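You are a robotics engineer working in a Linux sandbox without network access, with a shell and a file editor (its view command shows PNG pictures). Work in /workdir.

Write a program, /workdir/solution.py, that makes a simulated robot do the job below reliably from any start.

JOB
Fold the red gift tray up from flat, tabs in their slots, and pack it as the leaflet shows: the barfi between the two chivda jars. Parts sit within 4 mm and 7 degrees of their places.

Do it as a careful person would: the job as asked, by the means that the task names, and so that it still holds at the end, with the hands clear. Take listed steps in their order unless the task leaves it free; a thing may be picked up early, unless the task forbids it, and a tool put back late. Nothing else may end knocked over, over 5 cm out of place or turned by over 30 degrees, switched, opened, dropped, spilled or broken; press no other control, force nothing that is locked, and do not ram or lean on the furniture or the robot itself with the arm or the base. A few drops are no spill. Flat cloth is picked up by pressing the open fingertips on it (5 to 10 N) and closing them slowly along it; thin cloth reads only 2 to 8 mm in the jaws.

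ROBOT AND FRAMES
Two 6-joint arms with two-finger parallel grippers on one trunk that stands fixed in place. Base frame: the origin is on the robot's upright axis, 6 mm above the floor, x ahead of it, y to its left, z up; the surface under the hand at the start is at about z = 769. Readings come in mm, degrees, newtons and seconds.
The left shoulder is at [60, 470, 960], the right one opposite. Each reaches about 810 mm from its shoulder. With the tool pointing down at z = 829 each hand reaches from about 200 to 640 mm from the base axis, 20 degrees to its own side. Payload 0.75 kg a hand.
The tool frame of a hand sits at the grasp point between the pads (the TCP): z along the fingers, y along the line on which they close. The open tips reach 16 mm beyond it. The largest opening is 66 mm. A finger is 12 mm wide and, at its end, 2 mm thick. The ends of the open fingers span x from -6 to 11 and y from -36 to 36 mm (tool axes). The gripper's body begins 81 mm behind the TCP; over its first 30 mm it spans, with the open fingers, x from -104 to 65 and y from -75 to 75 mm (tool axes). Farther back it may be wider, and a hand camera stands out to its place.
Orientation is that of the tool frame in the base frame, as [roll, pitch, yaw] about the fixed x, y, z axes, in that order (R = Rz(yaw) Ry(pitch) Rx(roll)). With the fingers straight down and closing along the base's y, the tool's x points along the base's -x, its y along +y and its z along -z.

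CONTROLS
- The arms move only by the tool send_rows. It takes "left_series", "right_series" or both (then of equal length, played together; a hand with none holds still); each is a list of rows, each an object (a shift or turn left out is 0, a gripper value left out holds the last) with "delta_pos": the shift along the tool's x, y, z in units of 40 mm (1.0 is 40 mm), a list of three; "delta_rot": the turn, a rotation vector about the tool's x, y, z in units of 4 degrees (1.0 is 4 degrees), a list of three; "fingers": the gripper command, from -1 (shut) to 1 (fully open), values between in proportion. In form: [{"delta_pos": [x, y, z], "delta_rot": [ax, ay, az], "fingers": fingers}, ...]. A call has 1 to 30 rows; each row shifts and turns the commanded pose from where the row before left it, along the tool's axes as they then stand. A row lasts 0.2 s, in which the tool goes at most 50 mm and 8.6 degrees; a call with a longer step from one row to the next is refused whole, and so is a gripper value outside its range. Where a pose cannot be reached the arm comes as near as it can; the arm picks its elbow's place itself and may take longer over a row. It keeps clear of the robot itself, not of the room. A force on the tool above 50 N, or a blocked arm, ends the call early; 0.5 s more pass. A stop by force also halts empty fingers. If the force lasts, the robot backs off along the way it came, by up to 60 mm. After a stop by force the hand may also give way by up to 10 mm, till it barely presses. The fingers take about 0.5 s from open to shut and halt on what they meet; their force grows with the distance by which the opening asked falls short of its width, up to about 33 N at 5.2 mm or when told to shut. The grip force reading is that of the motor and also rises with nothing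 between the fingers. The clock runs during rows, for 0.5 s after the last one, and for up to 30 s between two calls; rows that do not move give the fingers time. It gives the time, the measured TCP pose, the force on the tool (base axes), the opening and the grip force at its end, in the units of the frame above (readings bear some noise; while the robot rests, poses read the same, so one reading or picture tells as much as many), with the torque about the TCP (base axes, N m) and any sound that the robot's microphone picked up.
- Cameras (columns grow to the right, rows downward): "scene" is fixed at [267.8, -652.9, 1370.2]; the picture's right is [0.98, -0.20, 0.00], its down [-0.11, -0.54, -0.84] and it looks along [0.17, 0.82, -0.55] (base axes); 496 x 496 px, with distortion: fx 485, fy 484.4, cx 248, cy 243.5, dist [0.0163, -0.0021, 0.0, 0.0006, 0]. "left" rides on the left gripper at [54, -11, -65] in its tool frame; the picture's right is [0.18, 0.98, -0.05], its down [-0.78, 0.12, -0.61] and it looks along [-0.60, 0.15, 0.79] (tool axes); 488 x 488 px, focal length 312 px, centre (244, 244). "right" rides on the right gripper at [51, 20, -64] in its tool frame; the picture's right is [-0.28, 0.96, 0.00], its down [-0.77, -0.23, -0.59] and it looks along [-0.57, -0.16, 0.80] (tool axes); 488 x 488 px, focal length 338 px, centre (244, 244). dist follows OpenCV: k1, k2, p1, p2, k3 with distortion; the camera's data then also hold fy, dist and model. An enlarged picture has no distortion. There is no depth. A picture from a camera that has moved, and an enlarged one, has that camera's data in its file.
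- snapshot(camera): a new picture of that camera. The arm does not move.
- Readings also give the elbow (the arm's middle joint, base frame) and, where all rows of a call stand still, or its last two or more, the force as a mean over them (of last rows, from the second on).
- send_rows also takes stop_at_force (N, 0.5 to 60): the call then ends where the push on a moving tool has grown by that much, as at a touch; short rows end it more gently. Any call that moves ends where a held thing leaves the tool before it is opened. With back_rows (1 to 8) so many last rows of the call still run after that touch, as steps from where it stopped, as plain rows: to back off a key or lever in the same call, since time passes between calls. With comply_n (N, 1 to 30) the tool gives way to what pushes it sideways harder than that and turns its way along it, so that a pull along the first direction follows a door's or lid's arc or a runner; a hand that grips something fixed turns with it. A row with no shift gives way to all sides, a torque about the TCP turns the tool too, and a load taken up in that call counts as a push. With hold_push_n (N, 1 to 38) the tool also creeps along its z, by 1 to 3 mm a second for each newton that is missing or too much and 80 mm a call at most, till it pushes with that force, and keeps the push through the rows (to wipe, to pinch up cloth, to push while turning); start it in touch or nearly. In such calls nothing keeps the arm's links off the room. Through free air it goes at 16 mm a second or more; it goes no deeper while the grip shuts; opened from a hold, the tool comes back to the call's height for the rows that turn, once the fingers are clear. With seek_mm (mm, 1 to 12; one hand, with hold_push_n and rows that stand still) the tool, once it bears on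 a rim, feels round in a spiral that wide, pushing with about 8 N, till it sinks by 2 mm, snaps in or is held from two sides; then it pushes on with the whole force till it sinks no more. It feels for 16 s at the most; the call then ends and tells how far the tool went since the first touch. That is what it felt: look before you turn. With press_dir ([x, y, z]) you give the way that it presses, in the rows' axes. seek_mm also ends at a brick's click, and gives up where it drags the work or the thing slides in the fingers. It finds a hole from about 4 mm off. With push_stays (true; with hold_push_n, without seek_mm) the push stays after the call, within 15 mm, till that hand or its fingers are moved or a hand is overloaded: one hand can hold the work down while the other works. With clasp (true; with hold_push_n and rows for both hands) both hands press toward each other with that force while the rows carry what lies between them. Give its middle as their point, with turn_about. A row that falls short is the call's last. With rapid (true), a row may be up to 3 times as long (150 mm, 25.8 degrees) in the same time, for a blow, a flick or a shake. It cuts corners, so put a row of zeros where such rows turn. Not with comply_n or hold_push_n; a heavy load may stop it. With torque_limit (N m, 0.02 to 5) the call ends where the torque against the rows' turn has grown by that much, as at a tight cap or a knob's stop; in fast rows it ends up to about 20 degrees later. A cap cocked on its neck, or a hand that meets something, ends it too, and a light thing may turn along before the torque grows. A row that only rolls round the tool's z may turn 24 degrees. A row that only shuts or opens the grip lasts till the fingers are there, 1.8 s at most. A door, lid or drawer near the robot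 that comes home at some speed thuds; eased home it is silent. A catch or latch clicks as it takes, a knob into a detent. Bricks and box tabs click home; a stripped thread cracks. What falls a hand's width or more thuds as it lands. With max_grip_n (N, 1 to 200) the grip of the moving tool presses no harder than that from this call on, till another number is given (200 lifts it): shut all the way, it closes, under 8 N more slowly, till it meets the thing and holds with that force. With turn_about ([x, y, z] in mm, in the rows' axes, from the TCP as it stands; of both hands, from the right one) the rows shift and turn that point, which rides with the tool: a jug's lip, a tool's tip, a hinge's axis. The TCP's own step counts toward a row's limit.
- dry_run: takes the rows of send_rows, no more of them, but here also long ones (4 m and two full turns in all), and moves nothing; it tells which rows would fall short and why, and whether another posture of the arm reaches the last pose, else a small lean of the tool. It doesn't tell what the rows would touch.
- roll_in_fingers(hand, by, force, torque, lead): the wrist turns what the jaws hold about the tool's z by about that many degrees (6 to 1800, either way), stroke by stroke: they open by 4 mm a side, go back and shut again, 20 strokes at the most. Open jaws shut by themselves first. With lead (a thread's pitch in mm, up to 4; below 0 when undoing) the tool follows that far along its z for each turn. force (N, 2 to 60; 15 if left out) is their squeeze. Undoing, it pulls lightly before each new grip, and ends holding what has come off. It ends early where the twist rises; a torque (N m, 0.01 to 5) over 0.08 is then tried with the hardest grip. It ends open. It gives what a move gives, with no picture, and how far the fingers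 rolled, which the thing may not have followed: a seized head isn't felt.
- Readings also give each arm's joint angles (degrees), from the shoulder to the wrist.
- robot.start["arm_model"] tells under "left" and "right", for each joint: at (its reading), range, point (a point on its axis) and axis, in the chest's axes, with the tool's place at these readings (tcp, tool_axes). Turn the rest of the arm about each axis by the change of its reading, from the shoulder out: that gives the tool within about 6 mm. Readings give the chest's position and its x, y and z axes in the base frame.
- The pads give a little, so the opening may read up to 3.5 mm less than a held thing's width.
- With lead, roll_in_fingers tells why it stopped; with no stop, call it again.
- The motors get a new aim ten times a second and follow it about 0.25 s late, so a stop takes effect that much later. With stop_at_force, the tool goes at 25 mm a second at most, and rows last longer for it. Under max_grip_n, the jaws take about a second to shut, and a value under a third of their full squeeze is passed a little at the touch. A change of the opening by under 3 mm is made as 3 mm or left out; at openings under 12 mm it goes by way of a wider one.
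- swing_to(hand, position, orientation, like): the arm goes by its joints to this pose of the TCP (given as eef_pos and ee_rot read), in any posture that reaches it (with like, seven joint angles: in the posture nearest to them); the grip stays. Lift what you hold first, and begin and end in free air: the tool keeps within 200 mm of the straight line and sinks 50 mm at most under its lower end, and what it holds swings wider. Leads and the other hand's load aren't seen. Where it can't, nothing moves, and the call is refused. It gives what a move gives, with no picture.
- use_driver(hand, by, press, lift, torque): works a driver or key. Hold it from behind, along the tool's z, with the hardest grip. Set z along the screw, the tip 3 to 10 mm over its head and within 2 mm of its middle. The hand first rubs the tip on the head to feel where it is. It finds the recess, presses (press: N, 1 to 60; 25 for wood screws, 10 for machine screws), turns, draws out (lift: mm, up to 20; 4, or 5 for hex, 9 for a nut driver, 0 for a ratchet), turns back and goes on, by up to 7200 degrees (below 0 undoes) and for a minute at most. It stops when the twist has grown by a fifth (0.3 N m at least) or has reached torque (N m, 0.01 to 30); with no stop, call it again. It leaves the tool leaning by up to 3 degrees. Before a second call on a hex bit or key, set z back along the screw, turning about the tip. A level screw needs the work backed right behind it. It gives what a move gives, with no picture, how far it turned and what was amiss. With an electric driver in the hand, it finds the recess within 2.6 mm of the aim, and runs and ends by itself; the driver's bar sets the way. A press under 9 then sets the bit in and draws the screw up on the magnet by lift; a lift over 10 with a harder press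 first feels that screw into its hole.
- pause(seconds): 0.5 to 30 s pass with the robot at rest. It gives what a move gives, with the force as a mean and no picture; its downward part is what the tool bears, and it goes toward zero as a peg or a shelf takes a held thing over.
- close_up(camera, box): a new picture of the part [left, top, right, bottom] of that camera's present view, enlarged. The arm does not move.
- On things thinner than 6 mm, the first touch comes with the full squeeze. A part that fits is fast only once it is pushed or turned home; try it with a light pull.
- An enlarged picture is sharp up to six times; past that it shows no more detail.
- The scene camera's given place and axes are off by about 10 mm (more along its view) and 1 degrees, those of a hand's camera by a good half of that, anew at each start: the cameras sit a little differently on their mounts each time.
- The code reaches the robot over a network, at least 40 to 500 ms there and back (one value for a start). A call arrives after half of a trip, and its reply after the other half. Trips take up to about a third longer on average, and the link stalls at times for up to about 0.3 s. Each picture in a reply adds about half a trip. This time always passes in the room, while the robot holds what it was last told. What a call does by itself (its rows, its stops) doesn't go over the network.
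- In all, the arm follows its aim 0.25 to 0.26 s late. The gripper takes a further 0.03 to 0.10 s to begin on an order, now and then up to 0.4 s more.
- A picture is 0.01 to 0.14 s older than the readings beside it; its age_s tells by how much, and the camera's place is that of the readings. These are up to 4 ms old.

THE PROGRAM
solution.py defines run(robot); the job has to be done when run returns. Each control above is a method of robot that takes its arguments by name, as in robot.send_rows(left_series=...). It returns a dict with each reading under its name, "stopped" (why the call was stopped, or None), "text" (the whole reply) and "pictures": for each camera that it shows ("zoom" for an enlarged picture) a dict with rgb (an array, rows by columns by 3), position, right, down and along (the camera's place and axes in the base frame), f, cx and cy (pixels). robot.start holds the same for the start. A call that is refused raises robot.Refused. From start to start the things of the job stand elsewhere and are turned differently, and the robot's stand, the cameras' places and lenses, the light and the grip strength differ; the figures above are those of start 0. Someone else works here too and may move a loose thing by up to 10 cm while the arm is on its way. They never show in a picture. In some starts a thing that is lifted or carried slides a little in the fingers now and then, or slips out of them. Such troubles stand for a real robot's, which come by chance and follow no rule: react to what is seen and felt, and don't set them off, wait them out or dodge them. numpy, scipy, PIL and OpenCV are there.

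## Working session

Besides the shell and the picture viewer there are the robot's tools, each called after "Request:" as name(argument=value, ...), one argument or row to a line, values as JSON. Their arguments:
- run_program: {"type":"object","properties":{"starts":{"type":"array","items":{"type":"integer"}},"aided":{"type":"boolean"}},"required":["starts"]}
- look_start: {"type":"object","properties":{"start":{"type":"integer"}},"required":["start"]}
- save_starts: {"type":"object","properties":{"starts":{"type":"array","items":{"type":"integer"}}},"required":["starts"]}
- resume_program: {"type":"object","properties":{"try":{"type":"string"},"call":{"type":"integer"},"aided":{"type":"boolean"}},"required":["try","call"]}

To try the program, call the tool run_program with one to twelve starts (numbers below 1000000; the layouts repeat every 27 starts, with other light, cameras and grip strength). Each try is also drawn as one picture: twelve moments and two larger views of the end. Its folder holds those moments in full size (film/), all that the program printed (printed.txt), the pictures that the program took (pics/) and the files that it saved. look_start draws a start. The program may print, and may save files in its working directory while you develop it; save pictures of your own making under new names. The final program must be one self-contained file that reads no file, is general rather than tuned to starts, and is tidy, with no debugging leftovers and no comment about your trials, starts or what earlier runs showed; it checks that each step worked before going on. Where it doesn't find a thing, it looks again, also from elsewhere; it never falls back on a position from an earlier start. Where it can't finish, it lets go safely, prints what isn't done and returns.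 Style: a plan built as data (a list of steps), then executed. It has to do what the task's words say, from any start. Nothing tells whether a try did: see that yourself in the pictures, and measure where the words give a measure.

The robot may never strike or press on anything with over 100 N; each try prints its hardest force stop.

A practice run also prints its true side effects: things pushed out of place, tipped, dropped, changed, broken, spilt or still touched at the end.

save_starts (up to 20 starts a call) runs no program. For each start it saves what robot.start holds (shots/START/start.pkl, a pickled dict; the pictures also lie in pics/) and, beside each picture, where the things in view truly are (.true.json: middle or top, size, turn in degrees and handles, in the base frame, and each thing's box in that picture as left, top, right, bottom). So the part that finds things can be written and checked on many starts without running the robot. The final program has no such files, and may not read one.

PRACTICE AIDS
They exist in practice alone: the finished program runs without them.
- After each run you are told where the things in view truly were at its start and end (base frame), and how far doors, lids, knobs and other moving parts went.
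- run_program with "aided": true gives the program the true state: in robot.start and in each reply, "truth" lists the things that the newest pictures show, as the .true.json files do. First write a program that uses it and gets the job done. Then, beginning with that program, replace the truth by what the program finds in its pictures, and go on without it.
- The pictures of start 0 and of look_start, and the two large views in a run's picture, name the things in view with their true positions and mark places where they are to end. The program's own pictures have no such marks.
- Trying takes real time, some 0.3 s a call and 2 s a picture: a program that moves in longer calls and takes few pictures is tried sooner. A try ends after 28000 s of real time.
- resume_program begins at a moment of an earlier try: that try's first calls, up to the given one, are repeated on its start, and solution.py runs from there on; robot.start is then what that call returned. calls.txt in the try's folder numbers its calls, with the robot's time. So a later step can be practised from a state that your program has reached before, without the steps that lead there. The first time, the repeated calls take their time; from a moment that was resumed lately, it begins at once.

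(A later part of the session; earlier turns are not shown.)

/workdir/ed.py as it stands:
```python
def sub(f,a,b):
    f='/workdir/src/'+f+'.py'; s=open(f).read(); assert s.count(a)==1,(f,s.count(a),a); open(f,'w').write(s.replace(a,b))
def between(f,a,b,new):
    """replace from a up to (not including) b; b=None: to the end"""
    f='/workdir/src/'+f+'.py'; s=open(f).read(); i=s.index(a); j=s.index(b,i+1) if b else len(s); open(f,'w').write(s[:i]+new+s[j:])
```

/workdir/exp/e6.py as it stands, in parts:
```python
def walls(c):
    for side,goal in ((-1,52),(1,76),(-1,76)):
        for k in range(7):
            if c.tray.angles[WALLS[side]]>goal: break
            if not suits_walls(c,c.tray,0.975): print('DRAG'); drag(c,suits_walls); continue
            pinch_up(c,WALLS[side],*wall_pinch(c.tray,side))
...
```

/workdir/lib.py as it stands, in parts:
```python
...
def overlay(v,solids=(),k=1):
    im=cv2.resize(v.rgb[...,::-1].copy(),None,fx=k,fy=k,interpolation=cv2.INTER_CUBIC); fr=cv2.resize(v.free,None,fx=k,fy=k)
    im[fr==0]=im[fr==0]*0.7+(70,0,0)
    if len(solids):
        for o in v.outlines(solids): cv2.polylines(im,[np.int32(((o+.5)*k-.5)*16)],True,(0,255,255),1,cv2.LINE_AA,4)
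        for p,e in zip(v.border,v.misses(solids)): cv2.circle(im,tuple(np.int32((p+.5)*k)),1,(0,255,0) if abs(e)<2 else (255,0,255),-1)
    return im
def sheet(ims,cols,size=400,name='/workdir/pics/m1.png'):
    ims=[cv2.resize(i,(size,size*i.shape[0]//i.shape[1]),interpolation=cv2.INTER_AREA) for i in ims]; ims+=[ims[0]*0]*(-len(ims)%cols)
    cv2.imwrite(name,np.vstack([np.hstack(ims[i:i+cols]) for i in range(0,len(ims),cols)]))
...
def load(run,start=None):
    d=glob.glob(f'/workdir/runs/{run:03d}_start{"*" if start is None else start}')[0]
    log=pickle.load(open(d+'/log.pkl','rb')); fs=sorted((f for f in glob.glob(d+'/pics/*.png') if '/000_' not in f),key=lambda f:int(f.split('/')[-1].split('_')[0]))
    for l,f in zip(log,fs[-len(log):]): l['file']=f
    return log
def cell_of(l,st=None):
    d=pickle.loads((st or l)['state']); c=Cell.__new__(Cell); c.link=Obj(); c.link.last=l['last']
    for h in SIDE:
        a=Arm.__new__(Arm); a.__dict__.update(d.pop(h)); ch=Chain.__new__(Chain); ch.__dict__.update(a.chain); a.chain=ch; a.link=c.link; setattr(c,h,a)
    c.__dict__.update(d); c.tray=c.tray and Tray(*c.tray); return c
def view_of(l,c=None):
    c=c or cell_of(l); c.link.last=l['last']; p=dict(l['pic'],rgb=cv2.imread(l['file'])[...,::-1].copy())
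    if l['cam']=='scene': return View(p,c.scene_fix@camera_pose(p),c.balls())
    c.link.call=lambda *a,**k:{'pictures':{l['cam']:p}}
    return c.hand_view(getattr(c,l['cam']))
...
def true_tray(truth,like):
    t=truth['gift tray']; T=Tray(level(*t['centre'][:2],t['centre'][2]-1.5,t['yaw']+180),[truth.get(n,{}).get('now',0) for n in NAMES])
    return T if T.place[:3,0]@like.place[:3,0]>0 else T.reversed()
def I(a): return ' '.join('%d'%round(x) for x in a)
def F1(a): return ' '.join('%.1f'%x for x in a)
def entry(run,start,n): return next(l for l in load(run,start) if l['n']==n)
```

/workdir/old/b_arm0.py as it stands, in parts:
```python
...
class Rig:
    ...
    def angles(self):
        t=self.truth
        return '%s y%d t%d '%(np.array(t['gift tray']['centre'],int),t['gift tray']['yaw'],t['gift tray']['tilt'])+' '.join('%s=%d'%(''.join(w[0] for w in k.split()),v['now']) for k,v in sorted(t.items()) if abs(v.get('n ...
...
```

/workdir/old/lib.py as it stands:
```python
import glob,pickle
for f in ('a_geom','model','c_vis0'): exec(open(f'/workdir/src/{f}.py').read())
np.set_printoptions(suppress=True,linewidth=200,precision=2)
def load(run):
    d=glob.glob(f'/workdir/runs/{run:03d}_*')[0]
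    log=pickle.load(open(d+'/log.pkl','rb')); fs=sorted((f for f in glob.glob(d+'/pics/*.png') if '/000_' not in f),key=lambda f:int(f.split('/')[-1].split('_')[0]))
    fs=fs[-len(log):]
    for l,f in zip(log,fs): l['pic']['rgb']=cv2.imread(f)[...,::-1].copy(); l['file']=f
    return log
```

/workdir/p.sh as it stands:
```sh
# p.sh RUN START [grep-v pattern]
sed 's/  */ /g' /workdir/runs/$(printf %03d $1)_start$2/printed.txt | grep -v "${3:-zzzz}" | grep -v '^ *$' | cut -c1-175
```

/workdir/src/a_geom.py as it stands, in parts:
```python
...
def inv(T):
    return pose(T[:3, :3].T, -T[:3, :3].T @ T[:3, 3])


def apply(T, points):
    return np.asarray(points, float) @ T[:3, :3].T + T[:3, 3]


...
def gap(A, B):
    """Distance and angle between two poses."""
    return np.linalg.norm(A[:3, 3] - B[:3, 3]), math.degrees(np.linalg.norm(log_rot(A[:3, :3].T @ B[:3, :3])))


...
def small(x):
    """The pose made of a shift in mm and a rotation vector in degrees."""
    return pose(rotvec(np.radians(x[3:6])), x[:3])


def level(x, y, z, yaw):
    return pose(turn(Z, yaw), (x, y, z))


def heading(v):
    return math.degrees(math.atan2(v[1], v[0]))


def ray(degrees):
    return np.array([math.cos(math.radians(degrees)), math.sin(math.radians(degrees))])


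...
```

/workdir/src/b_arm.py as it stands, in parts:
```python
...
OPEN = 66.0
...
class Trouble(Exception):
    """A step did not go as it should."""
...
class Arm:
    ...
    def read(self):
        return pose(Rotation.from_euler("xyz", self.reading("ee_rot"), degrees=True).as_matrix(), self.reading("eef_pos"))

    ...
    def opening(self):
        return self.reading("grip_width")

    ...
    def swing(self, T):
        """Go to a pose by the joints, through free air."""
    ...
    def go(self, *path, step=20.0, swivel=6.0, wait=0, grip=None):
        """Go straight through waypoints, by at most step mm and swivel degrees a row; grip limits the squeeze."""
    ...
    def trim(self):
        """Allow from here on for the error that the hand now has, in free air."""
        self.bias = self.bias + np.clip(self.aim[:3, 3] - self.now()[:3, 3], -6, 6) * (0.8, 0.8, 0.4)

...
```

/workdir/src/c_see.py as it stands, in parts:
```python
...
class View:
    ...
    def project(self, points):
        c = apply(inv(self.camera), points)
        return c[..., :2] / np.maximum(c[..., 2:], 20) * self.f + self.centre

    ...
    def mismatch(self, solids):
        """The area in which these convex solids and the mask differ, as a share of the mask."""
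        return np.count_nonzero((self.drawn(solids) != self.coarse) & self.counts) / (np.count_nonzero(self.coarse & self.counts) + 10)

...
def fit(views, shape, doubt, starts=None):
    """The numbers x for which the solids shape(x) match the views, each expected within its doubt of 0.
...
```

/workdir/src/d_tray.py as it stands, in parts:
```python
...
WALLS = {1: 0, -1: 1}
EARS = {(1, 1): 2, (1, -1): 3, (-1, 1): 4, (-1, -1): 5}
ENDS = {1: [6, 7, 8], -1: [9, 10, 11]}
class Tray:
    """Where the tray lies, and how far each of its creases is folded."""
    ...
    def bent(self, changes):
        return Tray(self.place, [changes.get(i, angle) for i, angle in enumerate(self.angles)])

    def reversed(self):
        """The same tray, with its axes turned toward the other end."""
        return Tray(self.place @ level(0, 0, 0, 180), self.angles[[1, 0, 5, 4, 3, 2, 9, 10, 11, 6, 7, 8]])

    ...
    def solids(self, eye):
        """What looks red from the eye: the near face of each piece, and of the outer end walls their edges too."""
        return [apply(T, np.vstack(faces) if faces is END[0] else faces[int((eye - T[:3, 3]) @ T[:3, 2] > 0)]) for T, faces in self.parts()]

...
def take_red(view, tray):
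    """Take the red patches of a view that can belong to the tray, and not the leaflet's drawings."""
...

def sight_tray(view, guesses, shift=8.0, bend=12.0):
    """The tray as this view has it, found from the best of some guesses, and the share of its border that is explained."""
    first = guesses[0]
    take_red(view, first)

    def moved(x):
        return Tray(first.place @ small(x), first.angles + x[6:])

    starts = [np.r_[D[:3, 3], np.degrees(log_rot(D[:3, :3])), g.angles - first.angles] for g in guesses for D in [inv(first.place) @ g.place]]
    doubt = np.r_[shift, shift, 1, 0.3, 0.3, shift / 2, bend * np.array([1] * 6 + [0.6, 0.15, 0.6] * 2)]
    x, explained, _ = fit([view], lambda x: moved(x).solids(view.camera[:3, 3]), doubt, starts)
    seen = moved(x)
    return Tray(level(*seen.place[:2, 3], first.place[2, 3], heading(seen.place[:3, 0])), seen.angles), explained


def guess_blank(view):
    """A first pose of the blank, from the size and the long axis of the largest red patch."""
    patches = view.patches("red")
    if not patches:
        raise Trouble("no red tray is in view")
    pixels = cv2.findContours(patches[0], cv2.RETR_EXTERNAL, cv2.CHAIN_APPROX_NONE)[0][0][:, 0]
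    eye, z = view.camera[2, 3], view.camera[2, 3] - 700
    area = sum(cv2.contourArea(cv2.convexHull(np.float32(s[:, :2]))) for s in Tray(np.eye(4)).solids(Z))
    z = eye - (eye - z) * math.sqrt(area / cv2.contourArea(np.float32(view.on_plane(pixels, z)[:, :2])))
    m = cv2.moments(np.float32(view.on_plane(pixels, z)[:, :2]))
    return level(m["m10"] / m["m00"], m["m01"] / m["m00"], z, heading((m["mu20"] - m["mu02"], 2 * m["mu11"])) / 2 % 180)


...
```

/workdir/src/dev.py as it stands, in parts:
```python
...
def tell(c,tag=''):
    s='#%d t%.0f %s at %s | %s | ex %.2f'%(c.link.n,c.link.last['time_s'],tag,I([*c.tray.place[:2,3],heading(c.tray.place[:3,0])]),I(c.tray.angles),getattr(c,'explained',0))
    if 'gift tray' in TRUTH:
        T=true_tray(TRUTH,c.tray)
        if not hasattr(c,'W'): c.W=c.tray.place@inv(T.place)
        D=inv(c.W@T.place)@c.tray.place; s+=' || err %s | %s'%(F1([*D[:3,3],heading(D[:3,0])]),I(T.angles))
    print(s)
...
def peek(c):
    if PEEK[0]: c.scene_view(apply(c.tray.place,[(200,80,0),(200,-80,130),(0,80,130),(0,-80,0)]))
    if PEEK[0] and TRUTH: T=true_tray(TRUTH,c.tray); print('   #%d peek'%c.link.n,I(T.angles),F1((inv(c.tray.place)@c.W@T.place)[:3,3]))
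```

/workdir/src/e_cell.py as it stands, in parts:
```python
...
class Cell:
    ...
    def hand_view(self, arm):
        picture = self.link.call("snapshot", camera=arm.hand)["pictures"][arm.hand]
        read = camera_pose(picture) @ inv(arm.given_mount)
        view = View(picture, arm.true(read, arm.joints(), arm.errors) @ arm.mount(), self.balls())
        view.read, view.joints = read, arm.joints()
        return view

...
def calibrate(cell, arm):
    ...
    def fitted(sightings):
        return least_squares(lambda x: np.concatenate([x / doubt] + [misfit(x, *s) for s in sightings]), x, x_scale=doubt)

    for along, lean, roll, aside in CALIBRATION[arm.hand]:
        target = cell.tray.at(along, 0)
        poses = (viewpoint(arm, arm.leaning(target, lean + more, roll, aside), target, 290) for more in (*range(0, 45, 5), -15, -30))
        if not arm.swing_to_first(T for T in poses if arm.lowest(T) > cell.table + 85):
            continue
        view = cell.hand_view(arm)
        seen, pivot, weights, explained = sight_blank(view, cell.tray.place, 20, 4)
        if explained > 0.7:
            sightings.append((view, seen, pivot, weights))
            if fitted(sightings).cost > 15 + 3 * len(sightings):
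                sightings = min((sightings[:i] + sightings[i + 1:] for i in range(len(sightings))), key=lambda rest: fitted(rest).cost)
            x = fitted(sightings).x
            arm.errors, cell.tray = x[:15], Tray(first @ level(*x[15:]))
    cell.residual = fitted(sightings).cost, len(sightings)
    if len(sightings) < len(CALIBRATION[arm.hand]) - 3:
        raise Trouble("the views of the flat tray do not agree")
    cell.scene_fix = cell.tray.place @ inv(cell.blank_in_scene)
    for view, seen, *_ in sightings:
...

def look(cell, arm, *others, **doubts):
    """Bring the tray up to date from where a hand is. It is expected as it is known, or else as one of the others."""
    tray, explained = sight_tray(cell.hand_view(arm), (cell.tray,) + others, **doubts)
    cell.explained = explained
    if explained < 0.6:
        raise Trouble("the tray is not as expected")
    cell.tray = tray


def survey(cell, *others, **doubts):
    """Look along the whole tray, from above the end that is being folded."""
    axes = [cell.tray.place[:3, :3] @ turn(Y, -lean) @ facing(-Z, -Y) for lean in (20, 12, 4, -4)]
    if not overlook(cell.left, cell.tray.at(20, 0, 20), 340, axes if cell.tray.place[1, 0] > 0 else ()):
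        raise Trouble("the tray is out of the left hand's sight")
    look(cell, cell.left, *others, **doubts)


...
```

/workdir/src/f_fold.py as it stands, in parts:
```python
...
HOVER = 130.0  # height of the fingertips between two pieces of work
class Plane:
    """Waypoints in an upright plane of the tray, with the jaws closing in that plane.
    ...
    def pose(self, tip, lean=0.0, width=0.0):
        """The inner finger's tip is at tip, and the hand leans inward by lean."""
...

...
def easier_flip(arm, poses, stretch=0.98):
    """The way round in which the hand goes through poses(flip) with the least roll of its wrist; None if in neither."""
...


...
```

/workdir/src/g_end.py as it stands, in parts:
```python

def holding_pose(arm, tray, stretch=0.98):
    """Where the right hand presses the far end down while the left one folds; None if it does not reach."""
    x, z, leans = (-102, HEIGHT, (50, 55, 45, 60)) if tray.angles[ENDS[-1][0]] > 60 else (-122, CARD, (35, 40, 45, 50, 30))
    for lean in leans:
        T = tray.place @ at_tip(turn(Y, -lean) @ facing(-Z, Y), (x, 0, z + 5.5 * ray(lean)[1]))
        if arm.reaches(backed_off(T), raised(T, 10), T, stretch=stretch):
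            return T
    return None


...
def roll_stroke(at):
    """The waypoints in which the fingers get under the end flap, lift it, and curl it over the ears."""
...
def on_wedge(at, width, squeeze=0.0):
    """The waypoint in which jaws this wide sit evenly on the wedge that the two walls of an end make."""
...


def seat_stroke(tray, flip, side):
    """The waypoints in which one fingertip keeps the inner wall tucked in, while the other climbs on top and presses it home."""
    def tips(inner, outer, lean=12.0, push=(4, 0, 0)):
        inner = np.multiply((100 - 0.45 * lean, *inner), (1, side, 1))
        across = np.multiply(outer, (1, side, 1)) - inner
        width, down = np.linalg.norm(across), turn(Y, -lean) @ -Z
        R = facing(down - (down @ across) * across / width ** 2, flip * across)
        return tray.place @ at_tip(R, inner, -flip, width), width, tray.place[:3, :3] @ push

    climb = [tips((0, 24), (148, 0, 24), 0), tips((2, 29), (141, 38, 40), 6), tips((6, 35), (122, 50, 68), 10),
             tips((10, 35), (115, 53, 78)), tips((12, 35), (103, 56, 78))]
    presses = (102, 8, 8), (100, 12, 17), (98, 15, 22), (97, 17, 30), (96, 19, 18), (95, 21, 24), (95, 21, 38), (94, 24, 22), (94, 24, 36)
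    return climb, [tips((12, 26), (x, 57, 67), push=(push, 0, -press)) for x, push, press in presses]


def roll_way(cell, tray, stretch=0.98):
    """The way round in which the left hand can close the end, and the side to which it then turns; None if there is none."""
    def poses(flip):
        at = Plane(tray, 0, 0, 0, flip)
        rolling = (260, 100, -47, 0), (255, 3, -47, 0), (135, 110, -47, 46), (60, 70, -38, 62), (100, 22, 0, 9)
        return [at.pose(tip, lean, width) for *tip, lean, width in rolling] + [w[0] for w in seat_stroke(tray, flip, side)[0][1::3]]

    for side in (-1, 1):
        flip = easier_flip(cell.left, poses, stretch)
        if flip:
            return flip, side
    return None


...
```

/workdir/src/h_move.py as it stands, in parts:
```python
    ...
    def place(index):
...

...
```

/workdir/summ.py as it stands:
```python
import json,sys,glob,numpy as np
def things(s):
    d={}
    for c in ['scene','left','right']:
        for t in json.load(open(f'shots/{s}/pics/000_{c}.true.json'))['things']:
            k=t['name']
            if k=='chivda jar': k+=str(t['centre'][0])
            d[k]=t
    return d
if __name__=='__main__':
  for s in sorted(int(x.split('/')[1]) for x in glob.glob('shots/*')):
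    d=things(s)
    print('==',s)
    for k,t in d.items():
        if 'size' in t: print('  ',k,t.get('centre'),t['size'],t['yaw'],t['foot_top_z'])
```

Request:
resume_program(
  try="070_start5",
  call=278,
  aided=true,
)

```text
start 5: the program ran to its end; ended at 645 s after 23 calls; force stops 0; side effects: none; picture: runs/073_start5/film.png
truly, at the start (base frame, mm): gift tray middle [470.0, 201.0, 740.0], turned -126.0 degrees; barfi pack middle [539.0, -169.0, 765.0], turned -174.0 degrees; chivda jar middle [369.0, -225.0, 775.0], turned -156.0 degrees; chivda jar middle [463.0, -217.0, 775.0], turned -34.0 degrees; gift tray right outer wall middle [388.0, 88.0, 740.0], turned to 0.0 degrees (shut 90.0, open 0.0); gift tray right wall top middle [368.0, 59.0, 740.0], turned to 0.0 degrees (shut 90.0, open 0.0); snack board middle [468.0, -204.0, 744.0], turned -86.0 degrees; gift tray right front ear middle [310.0, 149.0, 740.0], turned to 0.0 degrees (shut 90.0, open 0.0); gift tray right inner wall middle [348.0, 31.0, 740.0], turned to 0.0 degrees (shut 90.0, open 0.0); gift tray right back ear middle [471.0, 33.0, 740.0], turned to 0.0 degrees (shut 90.0, open 0.0); gift tray front wall middle [388.0, 260.0, 740.0], turned to 0.0 degrees (shut 90.0, open 0.0); gift tray back wall middle [552.0, 143.0, 740.0], turned to 0.0 degrees (shut 90.0, open 0.0); gift tray left outer wall middle [552.0, 315.0, 740.0], turned to 0.0 degrees (shut 90.0, open 0.0); gift tray left front ear middle [469.0, 370.0, 740.0], turned to 0.0 degrees (shut 90.0, open 0.0); gift tray left back ear middle [630.0, 254.0, 740.0], turned to 0.0 degrees (shut 90.0, open 0.0); gift tray left wall top middle [572.0, 343.0, 740.0], turned to 0.0 degrees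 (shut 90.0, open 0.0)
truly, at the end (base frame, mm): gift tray middle [409.0, 179.0, 740.0], turned 103.0 degrees; barfi pack middle [539.0, -169.0, 765.0], turned -174.0 degrees; chivda jar middle [369.0, -225.0, 775.0], turned -156.0 degrees; chivda jar middle [463.0, -217.0, 775.0], turned -34.0 degrees; gift tray right wall top middle [386.0, 281.0, 804.0], turned to 81.4 degrees (shut 90.0, open 0.0); gift tray back wall middle [342.0, 163.0, 772.0], turned to 89.1 degrees (shut 90.0, open 0.0); gift tray right back ear middle [349.0, 273.0, 771.0], turned to 89.6 degrees (shut 90.0, open 0.0); gift tray right inner wall middle [387.0, 277.0, 773.0], turned to 97.8 degrees (shut 90.0, open 0.0); gift tray right outer wall middle [386.0, 284.0, 772.0], turned to 89.6 degrees (shut 90.0, open 0.0); gift tray left wall top middle [432.0, 76.0, 803.0], turned to 93.6 degrees (shut 90.0, open 0.0); gift tray front wall middle [477.0, 194.0, 772.0], turned to 89.1 degrees (shut 90.0, open 0.0); gift tray left back ear middle [395.0, 68.0, 771.0], turned to 89.6 degrees (shut 90.0, open 0.0); gift tray left inner wall middle [431.0, 80.0, 772.0], turned to 85.7 degrees (shut 90.0, open 0.0); gift tray left outer wall middle [433.0, 73.0, 772.0], turned to 89.6 degrees (shut 90.0, open 0.0); gift tray left front ear middle [470.0, 84.0, 771.0], turned to 89.6 degrees (shut 90.0, open 0.0); snack board middle [468.0, -204.0, 744.0], turned -86.0 degrees
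truly, parts that move: gift tray right outer wall turns from 90 (shut) to 0 (open) degrees: 0 at the start, 0 to 90.5 on the way, 89.6 at the end; gift tray right wall top turns from 90 (shut) to 0 (open) degrees: 0 at the start, 0 to 82.9 on the way, 81.4 at the end; gift tray right front ear turns from 90 (shut) to 0 (open) degrees: 0 at the start, 0 to 90 on the way, 89.6 at the end; gift tray right inner wall turns from 90 (shut) to 0 (open) degrees: 0 at the start, 0 to 123.2 on the way, 97.8 at the end; gift tray right back ear turns from 90 (shut) to 0 (open) degrees: 0 at the start, 0 to 89.6 on the way, 89.6 at the end; gift tray front wall turns from 90 (shut) to 0 (open) degrees: 0 at the start, 0 to 89.1 on the way, 89.1 at the end; gift tray back wall turns from 90 (shut) to 0 (open) degrees: 0 at the start, 0 to 89.1 on the way, 89.1 at the end; gift tray left outer wall turns from 90 (shut) to 0 (open) degrees: 0 at the start, 0 to 90.4 on the way, 89.6 at the end
```

```bash
cd /workdir && sh p.sh 73 5 | tail -22
```

```text
 #279 l trial tips 102.5 2.3 17.5 / 110.9 2.3 17.6 err 1.8 2.2 1.5 F 8 8 25 w 8.4 22.9
 #280 peek 88 88 90 90 90 90 90 65 115 90 94 86 2.1 2.2 0.0
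 #281 l trial tips 102.5 2.0 16.5 / 111.5 2.0 17.4 err 2.3 2.0 0.5 F 10 7 23 w 9.0 23.5
 #282 peek 88 88 90 90 90 90 90 72 108 90 94 86 2.1 2.2 0.0
 HEARD click, click
 #283 l trial tips 102.6 2.2 15.2 / 115.3 2.3 17.9 err 2.3 2.1 -0.8 F 12 9 21 w 13.0 23.1
 #284 peek 88 88 90 90 90 90 90 80 100 90 94 86 2.1 2.2 0.0
 #285 l trial tips 102.3 2.0 13.6 / 118.1 2.2 18.1 err 2.1 1.8 -2.4 F 11 8 19 w 16.4 22.9
 #286 peek 88 88 90 90 90 90 90 81 99 90 94 86 2.1 2.2 0.0
 #287 l trial tips 102.6 2.3 12.0 / 121.6 2.5 18.8 err 2.7 2.1 -3.9 F 12 7 15 w 20.2 22.7
 #288 peek 88 88 90 90 90 90 90 82 98 90 94 86 2.1 2.2 0.0
 #289 l trial tips 102.6 2.0 10.0 / 124.6 2.4 19.6 err 3.0 1.9 -5.7 F 12 6 14 w 24.0 22.8
 #290 peek 88 88 90 90 90 90 90 82 98 90 94 86 2.1 2.2 0.0
 #291 l trial tips 102.6 2.6 8.1 / 127.1 2.9 20.7 err 3.4 2.3 -7.5 F 13 7 11 w 27.6 23.1
 #292 peek 88 88 90 90 90 90 90 83 98 90 94 86 2.1 2.2 0.0
 #293 l trial tips 92.6 0.7 18.6 / 134.7 0.5 33.8 err 0.5 0.6 0.5 F -8 -6 -5 w 44.8 0.1
 #294 peek 89 89 90 90 90 90 90 81 98 90 94 86 2.1 2.2 0.0
 #295 l trial tips 85.4 -0.1 80.4 / 130.2 -0.1 80.4 err 0.3 -0.1 0.4 F -7 -6 -2 w 44.8 0.0
 #296 peek 89 89 90 90 90 90 90 81 98 90 94 86 2.1 2.2 0.0
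 #297 r let_up tips -140.7 -22.2 162.6 / -140.5 27.8 162.7 err 0.2 0.9 0.3 F 8 -15 -3 w 50.0 0.1
 #299 l grip tips 74.6 0.4 80.4 / 140.2 0.1 80.2 err -0.1 0.3 0.3 F -7 -6 -4 w 65.6 0.0
#301 t644 look l at 415 159 102 | 104 90 78 80 100 105 -50 0 19 106 90 90 | ex 0.83 || err -19.4 -0.3 0.0 -0.5 | 89 89 90 90 90 90 90 81 98 90 94 86
```

```bash
cd /workdir && cp src/g_end.py old/g_end_seat.py && python3 - <<'E'
from ed import *
s=open('src/g_end.py').read()
s=s[:s.index('def seat_stroke')]+'''def tuck_stroke(at):
    """The waypoints in which the shut jaws lean inward, so that the inner finger draws the tabs down into their slots."""
    return [at((101, 17), lean, max(8.5, 9.5 + 50 * ray(lean - 8)[1]), 24, OPEN, toward=295) for lean in (0, 0, 0, 0, 8, 14, 20)]


def roll_flip(cell, tray, stretch=0.98):
    rolling = (260, 100, -47, 0), (255, 3, -47, 0), (135, 110, -47, 46), (60, 70, -38, 62), (100, 20, 0, 9), (100, 17, 20, 20), (88, 60, -47, 0)
    return easier_flip(cell.left, lambda flip: [Plane(tray, 0, 0, 0, flip).pose(tip, lean, width) for *tip, lean, width in rolling], stretch)


def roll_end(cell):
    arm, before, flip = cell.left, cell.tray, roll_flip(cell, cell.tray)
    if flip is None:
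        raise Trouble("the end flap is out of reach")
    at = Plane(before, 0, 0, 0, flip)
    under, lift, curl = roll_stroke(at)
    arm.swing(under[0][0])
    arm.go(under[1], step=12, grip=200)
    arm.trim()
    arm.go(*under[2:], step=4)
    arm.go(*lift)
    peek(cell)
    arm.go(*curl, step=5, swivel=3)
    peek(cell)
    for _ in range(12):  # each squeeze draws the ears a little further down
        clicks = cell.link.clicks
        arm.go(on_wedge(at, min(arm.opening() + 4, OPEN - 4)), wait=2)
        arm.go(on_wedge(at, arm.opening(), OPEN), step=2, wait=8)
        peek(cell)
        if arm.opening() < 13:
            arm.go(*tuck_stroke(at), swivel=2, wait=1)
            peek(cell)
            arm.go(at((97, 17), 18, 30, 2), wait=2)
            if cell.link.clicks > clicks:
                break
    arm.go(at((90, 30), 5, 34), at((88, 85), -10, 34), at((88, 85), -47), at((88, 70), -47))
    peek(cell)
    arm.go(at((88, 63), -47, 0, 8), at((88, 62), -47, 0, 22), at((88, 62), -47, 0, 34), step=4, wait=2)
    peek(cell)
    arm.go(at((88, 70), -47), at((88, HOVER), -20, OPEN))
    cell.tray = before.bent(CLOSED)
    survey(cell, before.bent(SPRUNG), before)
'''
s=s.replace('''def holding_pose''','''CLOSED = {**dict.fromkeys(ENDS[1] + [EARS[1, 1], EARS[1, -1]], 90), **dict.fromkeys(WALLS.values(), 88)}
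SPRUNG = dict(zip(ENDS[1] + [EARS[1, 1], EARS[1, -1]], (50, 35, 75, 82, 82)))


def holding_pose''',1).replace('''


CLOSED =''','''

CLOSED =''')
open('src/g_end.py','w').write(s)
sub('h_move','roll_way','roll_flip')
sub('d_tray','''    def reversed(self):''','''    def closed(self, end):
        return bool(np.all(self.angles[ENDS[end]] == 90))

    def play(self):
        """How freely each crease may have moved: a closed end holds its ears, and nearly holds the long walls."""
        play = np.array([1] * 6 + [0.6, 0.15, 0.6] * 2)
        for end in filter(self.closed, ENDS):
            play[ENDS[end] + [EARS[end, 1], EARS[end, -1]]] = 0
            play[list(WALLS.values())] = 0.06
        return play

    def reversed(self):''')
between('d_tray','def sight_tray','def guess_blank','''def sight_tray(view, guess, shift=8.0, bend=12.0):
    """The tray as this view has it, found from a guess; the share of its border that is explained; and of its area that is not."""
    take_red(view, guess)

    def moved(x):
        return Tray(guess.place @ small(x), guess.angles + x[6:])

    def shape(x):
        return moved(x).solids(view.camera[:3, 3])

    x, explained, _ = fit([view], shape, np.r_[shift, shift, 1, 0.3, 0.3, shift / 2, bend * guess.play()])
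    seen = moved(x)
    return Tray(level(*seen.place[:2, 3], guess.place[2, 3], heading(seen.place[:3, 0])), seen.angles), explained, view.mismatch(shape(x))


''')
E
cat > t11.py <<'E'
from lib import *
for r,s,n in ((73,5,301),(69,5,302),(69,5,306),(68,5,300),(68,5,304),(67,0,221),(67,0,225),(67,16,235),(67,16,239),(67,9,226),(67,9,230),(67,5,212),(67,5,216),(56,2,317),(43,2,233)):
    l=entry(r,s,n); c=cell_of(l); v=view_of(l,c); T=true_tray(l['truth'],c.tray)
    print(r,s,n,I(T.angles))
    b=c.tray
    if T.angles[9]>80: b=b.reversed().bent(CLOSED).reversed()
    for name,g in (('closed',b.bent(CLOSED)),('sprung',b.bent(SPRUNG)),('flat',b.bent({6:0,7:0,8:15,2:76,3:76}))):
        t0=time.time(); t,ex,mm=sight_tray(v,g); D=inv(c.W@T.place)@t.place
        print('    %-7s %.2f %.3f'%(name,ex,mm),F1([*D[:2,3],heading(D[:3,0])]),'|',I(t.angles),'%.1fs'%(time.time()-t0))
E
python3 t11.py
```

```text
73 5 301 89 89 90 90 90 90 90 81 98 90 94 86
    closed  0.98 0.024 -1.1 -0.6 -0.6 | 89 90 90 90 90 90 90 90 90 90 90 90 0.2s
    sprung  0.80 0.114 -26.9 -0.4 -0.6 | 89 90 82 82 90 90 65 35 74 90 90 90 0.4s
    flat    0.75 0.308 -0.6 -0.2 -0.7 | 89 90 75 70 90 90 0 0 15 90 90 90 0.4s
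69 5 302 89 89 90 90 90 90 90 94 86 90 94 86
    closed  0.97 0.025 -1.3 -0.5 -0.6 | 89 90 90 90 90 90 90 90 90 90 90 90 0.3s
    sprung  0.87 0.068 -26.5 -0.4 -0.6 | 89 90 82 82 90 90 65 35 74 90 90 90 0.4s
    flat    0.74 0.343 -40.6 0.9 -1.1 | 89 89 76 76 90 90 -23 0 15 90 90 90 0.4s
69 5 306 89 89 90 90 90 90 90 94 86 90 94 86
    closed  0.98 0.022 -0.4 -0.8 0.0 | 89 90 90 90 90 90 90 90 90 90 90 90 0.2s
    sprung  0.62 0.133 -29.5 -1.9 0.1 | 88 88 82 82 90 90 61 35 79 90 90 90 0.4s
    flat    0.73 0.302 -0.1 -0.5 -0.0 | 89 90 75 70 90 90 0 0 15 90 90 90 0.5s
68 5 300 88 88 86 86 90 90 51 40 77 90 94 86
    closed  0.72 0.114 35.4 0.1 0.2 | 89 89 90 90 90 90 90 90 90 90 90 90 0.2s
    sprung  0.97 0.019 -0.9 -0.3 0.2 | 88 89 82 82 90 90 51 36 82 90 90 90 0.3s
    flat    0.79 0.061 -0.7 0.1 0.2 | 89 89 76 75 90 90 -42 -2 -7 90 90 90 0.4s
68 5 304 88 88 86 86 90 90 50 40 77 90 94 86
    closed  0.66 0.130 36.6 -0.6 -0.2 | 89 89 90 90 90 90 90 90 90 90 90 90 0.2s
    sprung  0.97 0.020 -0.4 -0.6 -0.2 | 89 89 82 82 90 90 51 36 82 90 90 90 0.2s
    flat    0.80 0.060 -0.1 -0.3 -0.2 | 89 89 76 76 90 90 -46 -2 -8 90 90 90 0.4s
67 0 221 87 87 90 90 -4 -5 90 94 86 0 0 0
    closed  0.98 0.020 0.2 -0.4 -0.1 | 88 88 90 90 -5 -4 90 90 90 0 0 2 0.2s
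    sprung  0.93 0.023 -18.3 -2.3 -0.2 | 86 89 82 82 -5 -5 72 35 73 0 0 2 0.5s
    flat    0.81 0.321 -43.1 7.6 -0.1 | 95 80 69 76 -5 -4 -23 0 15 0 0 2 0.6s
67 0 225 87 87 90 90 -4 -5 90 94 86 0 0 0
    closed  0.99 0.020 0.2 -0.1 0.5 | 88 88 90 90 -5 -5 90 90 90 -1 0 3 0.2s
    sprung  0.94 0.023 -11.5 -0.8 0.5 | 87 88 82 82 -5 -8 79 35 74 -4 0 -3 0.5s
    flat    0.70 0.237 -36.3 0.8 0.5 | 89 86 76 76 -5 -9 -34 0 15 -15 0 -3 0.7s
67 16 235 87 87 90 90 -2 -3 90 94 86 0 0 0
    closed  0.98 0.018 -0.5 -1.1 0.2 | 88 88 90 90 -2 -2 90 90 90 0 0 2 0.2s
    sprung  0.94 0.022 -20.5 -2.3 0.1 | 87 89 82 82 -6 -2 71 35 72 0 0 2 0.5s
    flat    0.83 0.270 -36.6 5.7 0.1 | 94 81 76 76 -2 -3 -21 0 15 -1 0 2 0.6s
67 16 239 87 87 90 90 -2 -3 90 94 86 0 0 0
    closed  0.98 0.021 -0.5 0.2 -0.0 | 88 88 90 90 -2 -3 90 90 90 -1 0 3 0.3s
    sprung  0.87 0.026 -13.7 -1.6 0.1 | 87 89 82 82 8 -3 77 35 74 -7 0 1 0.4s
    flat    0.74 0.184 -25.0 -3.6 0.1 | 85 91 76 76 7 -2 -37 0 15 -11 0 -2 0.6s
67 9 226 89 88 90 90 -5 -2 90 92 87 0 0 0
    closed  0.97 0.022 0.2 -2.3 0.2 | 89 89 90 90 -4 -2 90 90 90 1 0 2 0.3s
    sprung  0.90 0.027 -19.8 -3.6 0.2 | 88 90 82 82 -11 -4 71 35 73 1 0 2 0.5s
    flat    0.70 0.287 -41.7 -4.8 0.1 | 86 91 76 76 -6 -8 -27 0 15 1 0 2 0.7s
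67 9 230 89 88 90 90 -5 -2 90 92 87 0 0 0
    closed  0.97 0.022 -0.7 -1.1 0.3 | 89 88 90 90 -4 -2 90 90 90 -1 0 2 0.3s
    sprung  0.94 0.025 -11.1 -0.7 0.4 | 90 88 82 82 -8 -5 80 35 74 -3 0 -3 0.9s
    flat    0.72 0.236 -38.3 -4.7 0.2 | 86 91 76 76 -8 -5 -36 0 15 -13 -1 -8 0.8s
67 5 212 89 88 90 90 0 -7 90 94 86 0 1 0
    closed  0.98 0.026 -1.0 -1.6 -0.7 | 89 89 90 90 4 -7 90 90 90 0 0 0 0.3s
    sprung  0.97 0.028 -23.2 -2.1 -0.7 | 88 90 82 82 1 -12 69 35 74 1 0 0 0.5s
    flat    0.82 0.289 -42.4 -0.4 -0.6 | 95 89 74 76 1 -10 -22 0 15 0 0 0 0.6s
67 5 216 89 88 90 90 0 -7 90 94 86 0 1 0
    closed  0.99 0.028 -1.3 -1.5 -0.8 | 89 89 90 90 0 -8 90 90 90 -1 0 3 0.3s
    sprung  0.93 0.031 -14.2 -1.4 -0.7 | 92 89 82 82 1 -11 78 35 75 -4 0 -4 0.6s
    flat    0.83 0.206 -29.3 -1.2 -0.3 | 92 89 77 76 1 -16 -41 0 15 -11 0 -4 0.5s
56 2 317 90 89 90 90 90 90 90 94 86 90 95 85
    closed  0.81 0.030 -0.2 -3.6 -0.4 | 88 88 90 90 90 90 90 90 90 90 90 90 0.2s
    sprung  0.81 0.027 -0.4 -3.6 -0.4 | 88 88 82 82 90 90 90 35 75 90 90 90 0.3s
    flat    0.55 0.578 7.6 -4.0 -0.4 | 88 88 72 93 90 90 2 0 15 90 90 90 0.5s
43 2 233 81 80 80 79 -8 -5 50 37 72 0 0 0
    closed  0.82 0.036 1.7 -8.5 -0.3 | 88 88 90 90 -8 -3 90 90 90 0 0 1 0.2s
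    sprung  0.96 0.014 1.9 -1.1 -0.3 | 81 81 82 82 -8 -4 50 35 75 0 0 1 0.3s
    flat    0.96 0.170 1.9 -1.1 -0.3 | 81 81 76 76 -8 -4 0 0 15 0 0 1 0.4s
```

```bash
cd /workdir && cat > t12.py <<'E'
from lib import *
ims=[]
for r,s,n in ((56,2,317),(69,5,306),(67,9,226)):
    l=entry(r,s,n); c=cell_of(l); v=view_of(l,c); T=true_tray(l['truth'],c.tray)
    b=c.tray
    if T.angles[9]>80: b=b.reversed().bent(CLOSED).reversed()
    t,ex,mm=sight_tray(v,b.bent(CLOSED)); ims.append(overlay(v,t.solids(v.camera[:3,3])))
sheet(ims,3,488)
E
python3 t12.py
```

```text
(no output)
```

View /workdir/pics/m1.png

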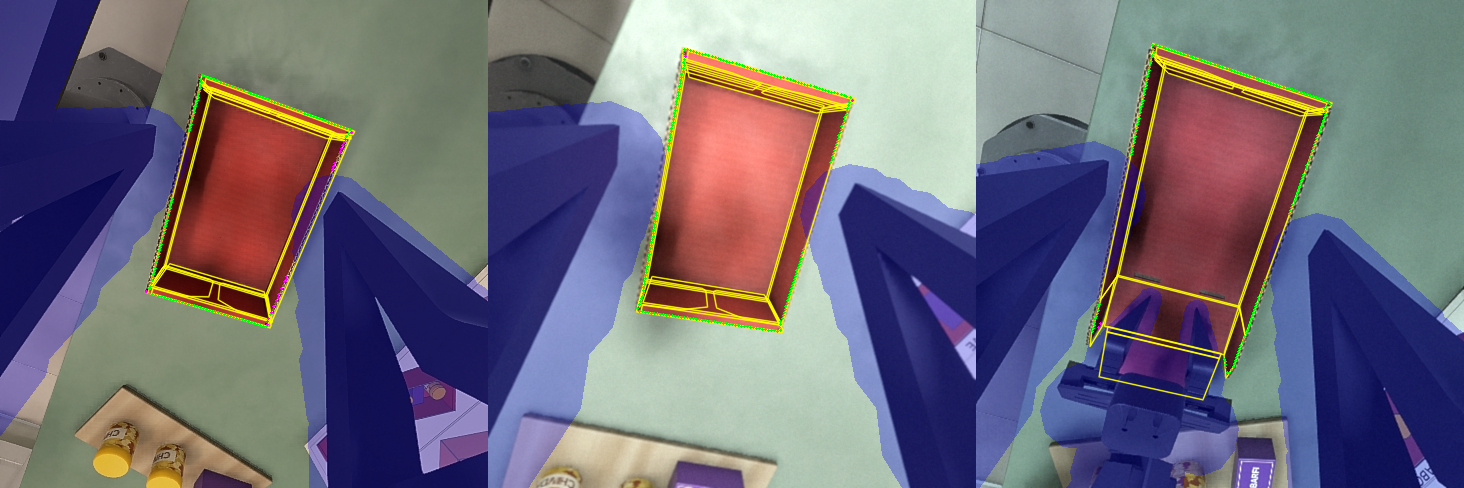

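```bash
cd /workdir && python3 - <<'E'
from ed import *
sub('d_tray','= 0.06','= 0.15')
sub('g_end','WALLS.values(), 88)','WALLS.values(), 89)')
between('e_cell','def look(','def survey','''def look(cell, arm, *others, **doubts):
    """Bring the tray up to date from where a hand is. It is expected as it is known, or else as one of the others."""
    view = cell.hand_view(arm)
    sightings = [(*sight_tray(view, guess, **doubts), guess) for guess in (cell.tray, *others)]
    tray, explained, missed, _ = max(sightings, key=lambda s: s[1] - 2 * s[2] - np.abs(s[0].angles - s[3].angles).sum() / 1000)
    cell.explained = explained, missed  # DEV
    if explained < 0.6 or missed > 0.15:
        raise Trouble("the tray is not as expected")
    cell.tray = tray


''')
sub('e_cell','''    view = cell.hand_view(arm)
    tray, explained = sight_tray(view, [cell.tray], shift=3, bend=0)
    print('   glance %.2f %.2f' % (explained, view.mismatch(tray.solids(view.camera[:3, 3]))), F1(gap(cell.tray.place, tray.place)))  # DEV
    if max(gap(cell.tray.place, tray.place)) > 12 or view.mismatch(tray.solids(view.camera[:3, 3])) > 0.15:
''','''    tray, explained, missed = sight_tray(cell.hand_view(arm), cell.tray, shift=3, bend=0)
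    print('   glance %.2f %.2f' % (explained, missed), F1(gap(cell.tray.place, tray.place)))  # DEV
    if max(gap(cell.tray.place, tray.place)) > 12 or missed > 0.15:
''')
sub('dev',"| ex %.2f'%(c.link.n,c.link.last['time_s'],tag,I([*c.tray.place[:2,3],heading(c.tray.place[:3,0])]),I(c.tray.angles),getattr(c,'explained',0))","| ex %s'%(c.link.n,c.link.last['time_s'],tag,I([*c.tray.place[:2,3],heading(c.tray.place[:3,0])]),I(c.tray.angles),I(100*np.ravel(getattr(c,'explained',0))))")
E
cat > t12.py <<'E'
from lib import *
ims=[]
for s in (7,8,12,22,25,19):
    log=load(66,s)
    for l in (log[-5],log[-4],log[-2]):
        c=cell_of(l); v=view_of(l,c); j=l['truth']['jars']['all']
        p=apply(c.W,j[-1]['centre']); u=v.project(p); r=int(v.f*60/np.linalg.norm(p-v.camera[:3,3]))
        im=cv2.getRectSubPix(v.rgb[...,::-1].copy(),(2*r,2*r),tuple(map(float,u))); ims.append(cv2.resize(im,(240,240),interpolation=cv2.INTER_CUBIC))
print(j[0], l['truth']['barfi pack'])
ims=ims[0::3]+ims[1::3]+ims[2::3]
sheet(ims,6,240)
E
python3 t12.py
```

```text
{'name': 'chivda jar', 'centre': [353.0, -160.0, 834.0], 'size': [52.0, 52.0, 51.0], 'yaw': 167.0, 'tilt': 0, 'foot_top_z': [809.0, 860.0]} {'name': 'barfi pack', 'centre': [575.0, -93.0, 825.0], 'size': [90.0, 45.0, 32.0], 'yaw': 11.0, 'tilt': 0, 'foot_top_z': [809.0, 841.0]}
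```

View /workdir/pics/m1.png

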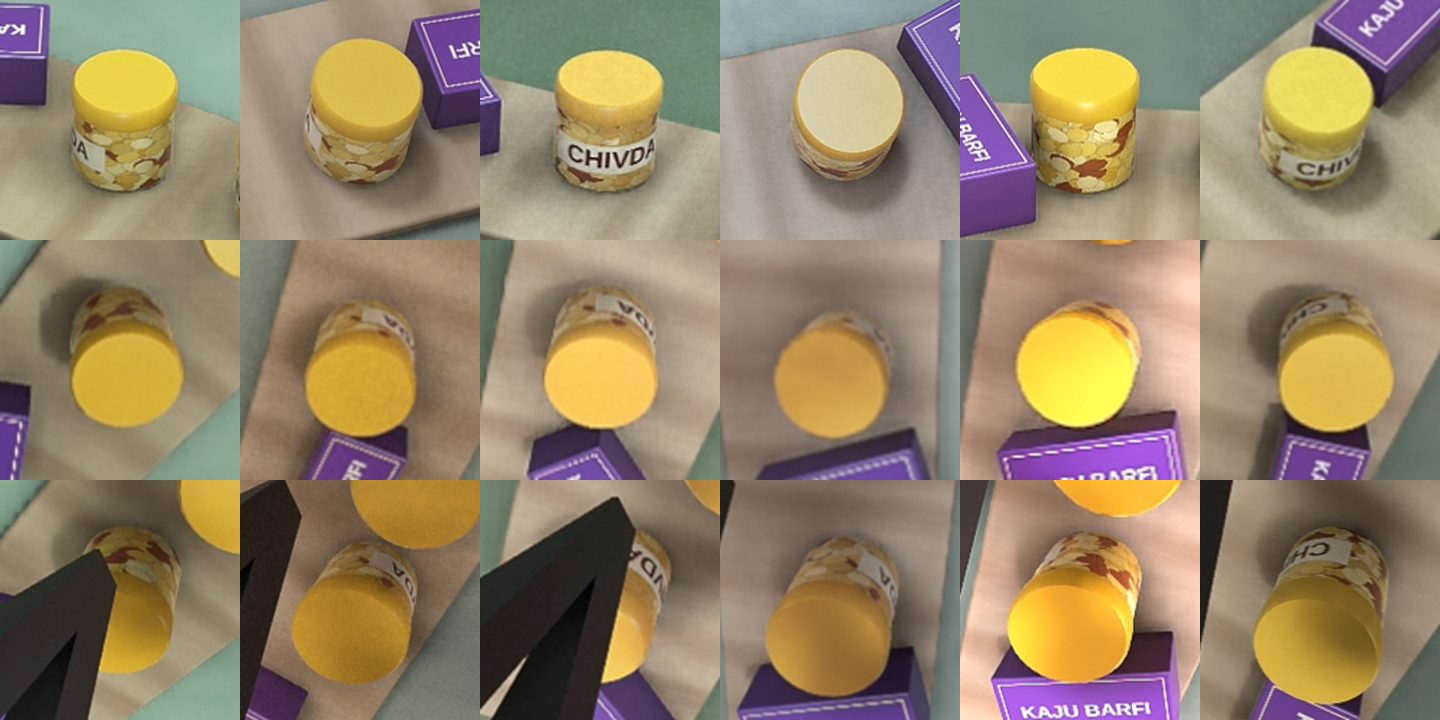

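```bash
cd /workdir && cat summ.py | head -20; ls shots | tr '\n' ' '; cat > t12.py <<'E'
from lib import *
for n in sorted(map(int,os.listdir('shots'))):
    th=things(n)
    if isinstance(th,dict): th=[t for v in th.values() for t in (v if isinstance(v,list) else [v])]
    it=[t for t in th if t['name'] in('barfi pack','chivda jar')]
    o=[t for t in th if not t['name'].startswith('gift') and t not in it and t['name']!='snack board']
    print(n,'; '.join('%s %s %s d%d'%(t['name'],I(t['centre'][:2]),I(t['size']),min(np.linalg.norm(np.subtract(t['centre'],i['centre'])[:2]) for i in it)) for t in o))
E
python3 t12.py
```

```text
import json,sys,glob,numpy as np
def things(s):
    d={}
    for c in ['scene','left','right']:
        for t in json.load(open(f'shots/{s}/pics/000_{c}.true.json'))['things']:
            k=t['name']
            if k=='chivda jar': k+=str(t['centre'][0])
            d[k]=t
    return d
if __name__=='__main__':
  for s in sorted(int(x.split('/')[1]) for x in glob.glob('shots/*')):
    d=things(s)
    print('==',s)
    for k,t in d.items():
        if 'size' in t: print('  ',k,t.get('centre'),t['size'],t['yaw'],t['foot_top_z'])
0 1 10 11 12 13 14 15 16 17 18 19 2 20 21 22 23 24 25 26 27 28 3 4 5 54 55 6 7 8 9 0 
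1 
2 
3 
4 
5 
6 
7 
8 
9 kitchen roll 710 -314 112 112 230 d245
10 
11 
12 
13 
14 kitchen roll 593 -403 112 112 230 d220
15 kitchen roll 649 -371 112 112 230 d270
16 
17 
18 press plunger 598 -332 43 43 187 d239
19 
20 
21 
22 kitchen roll 488 -573 112 112 230 d247
23 
24 kitchen roll 630 -404 112 112 230 d271
25 
26 press plunger 626 -366 45 45 165 d256
27 
28 
54 
55 
```

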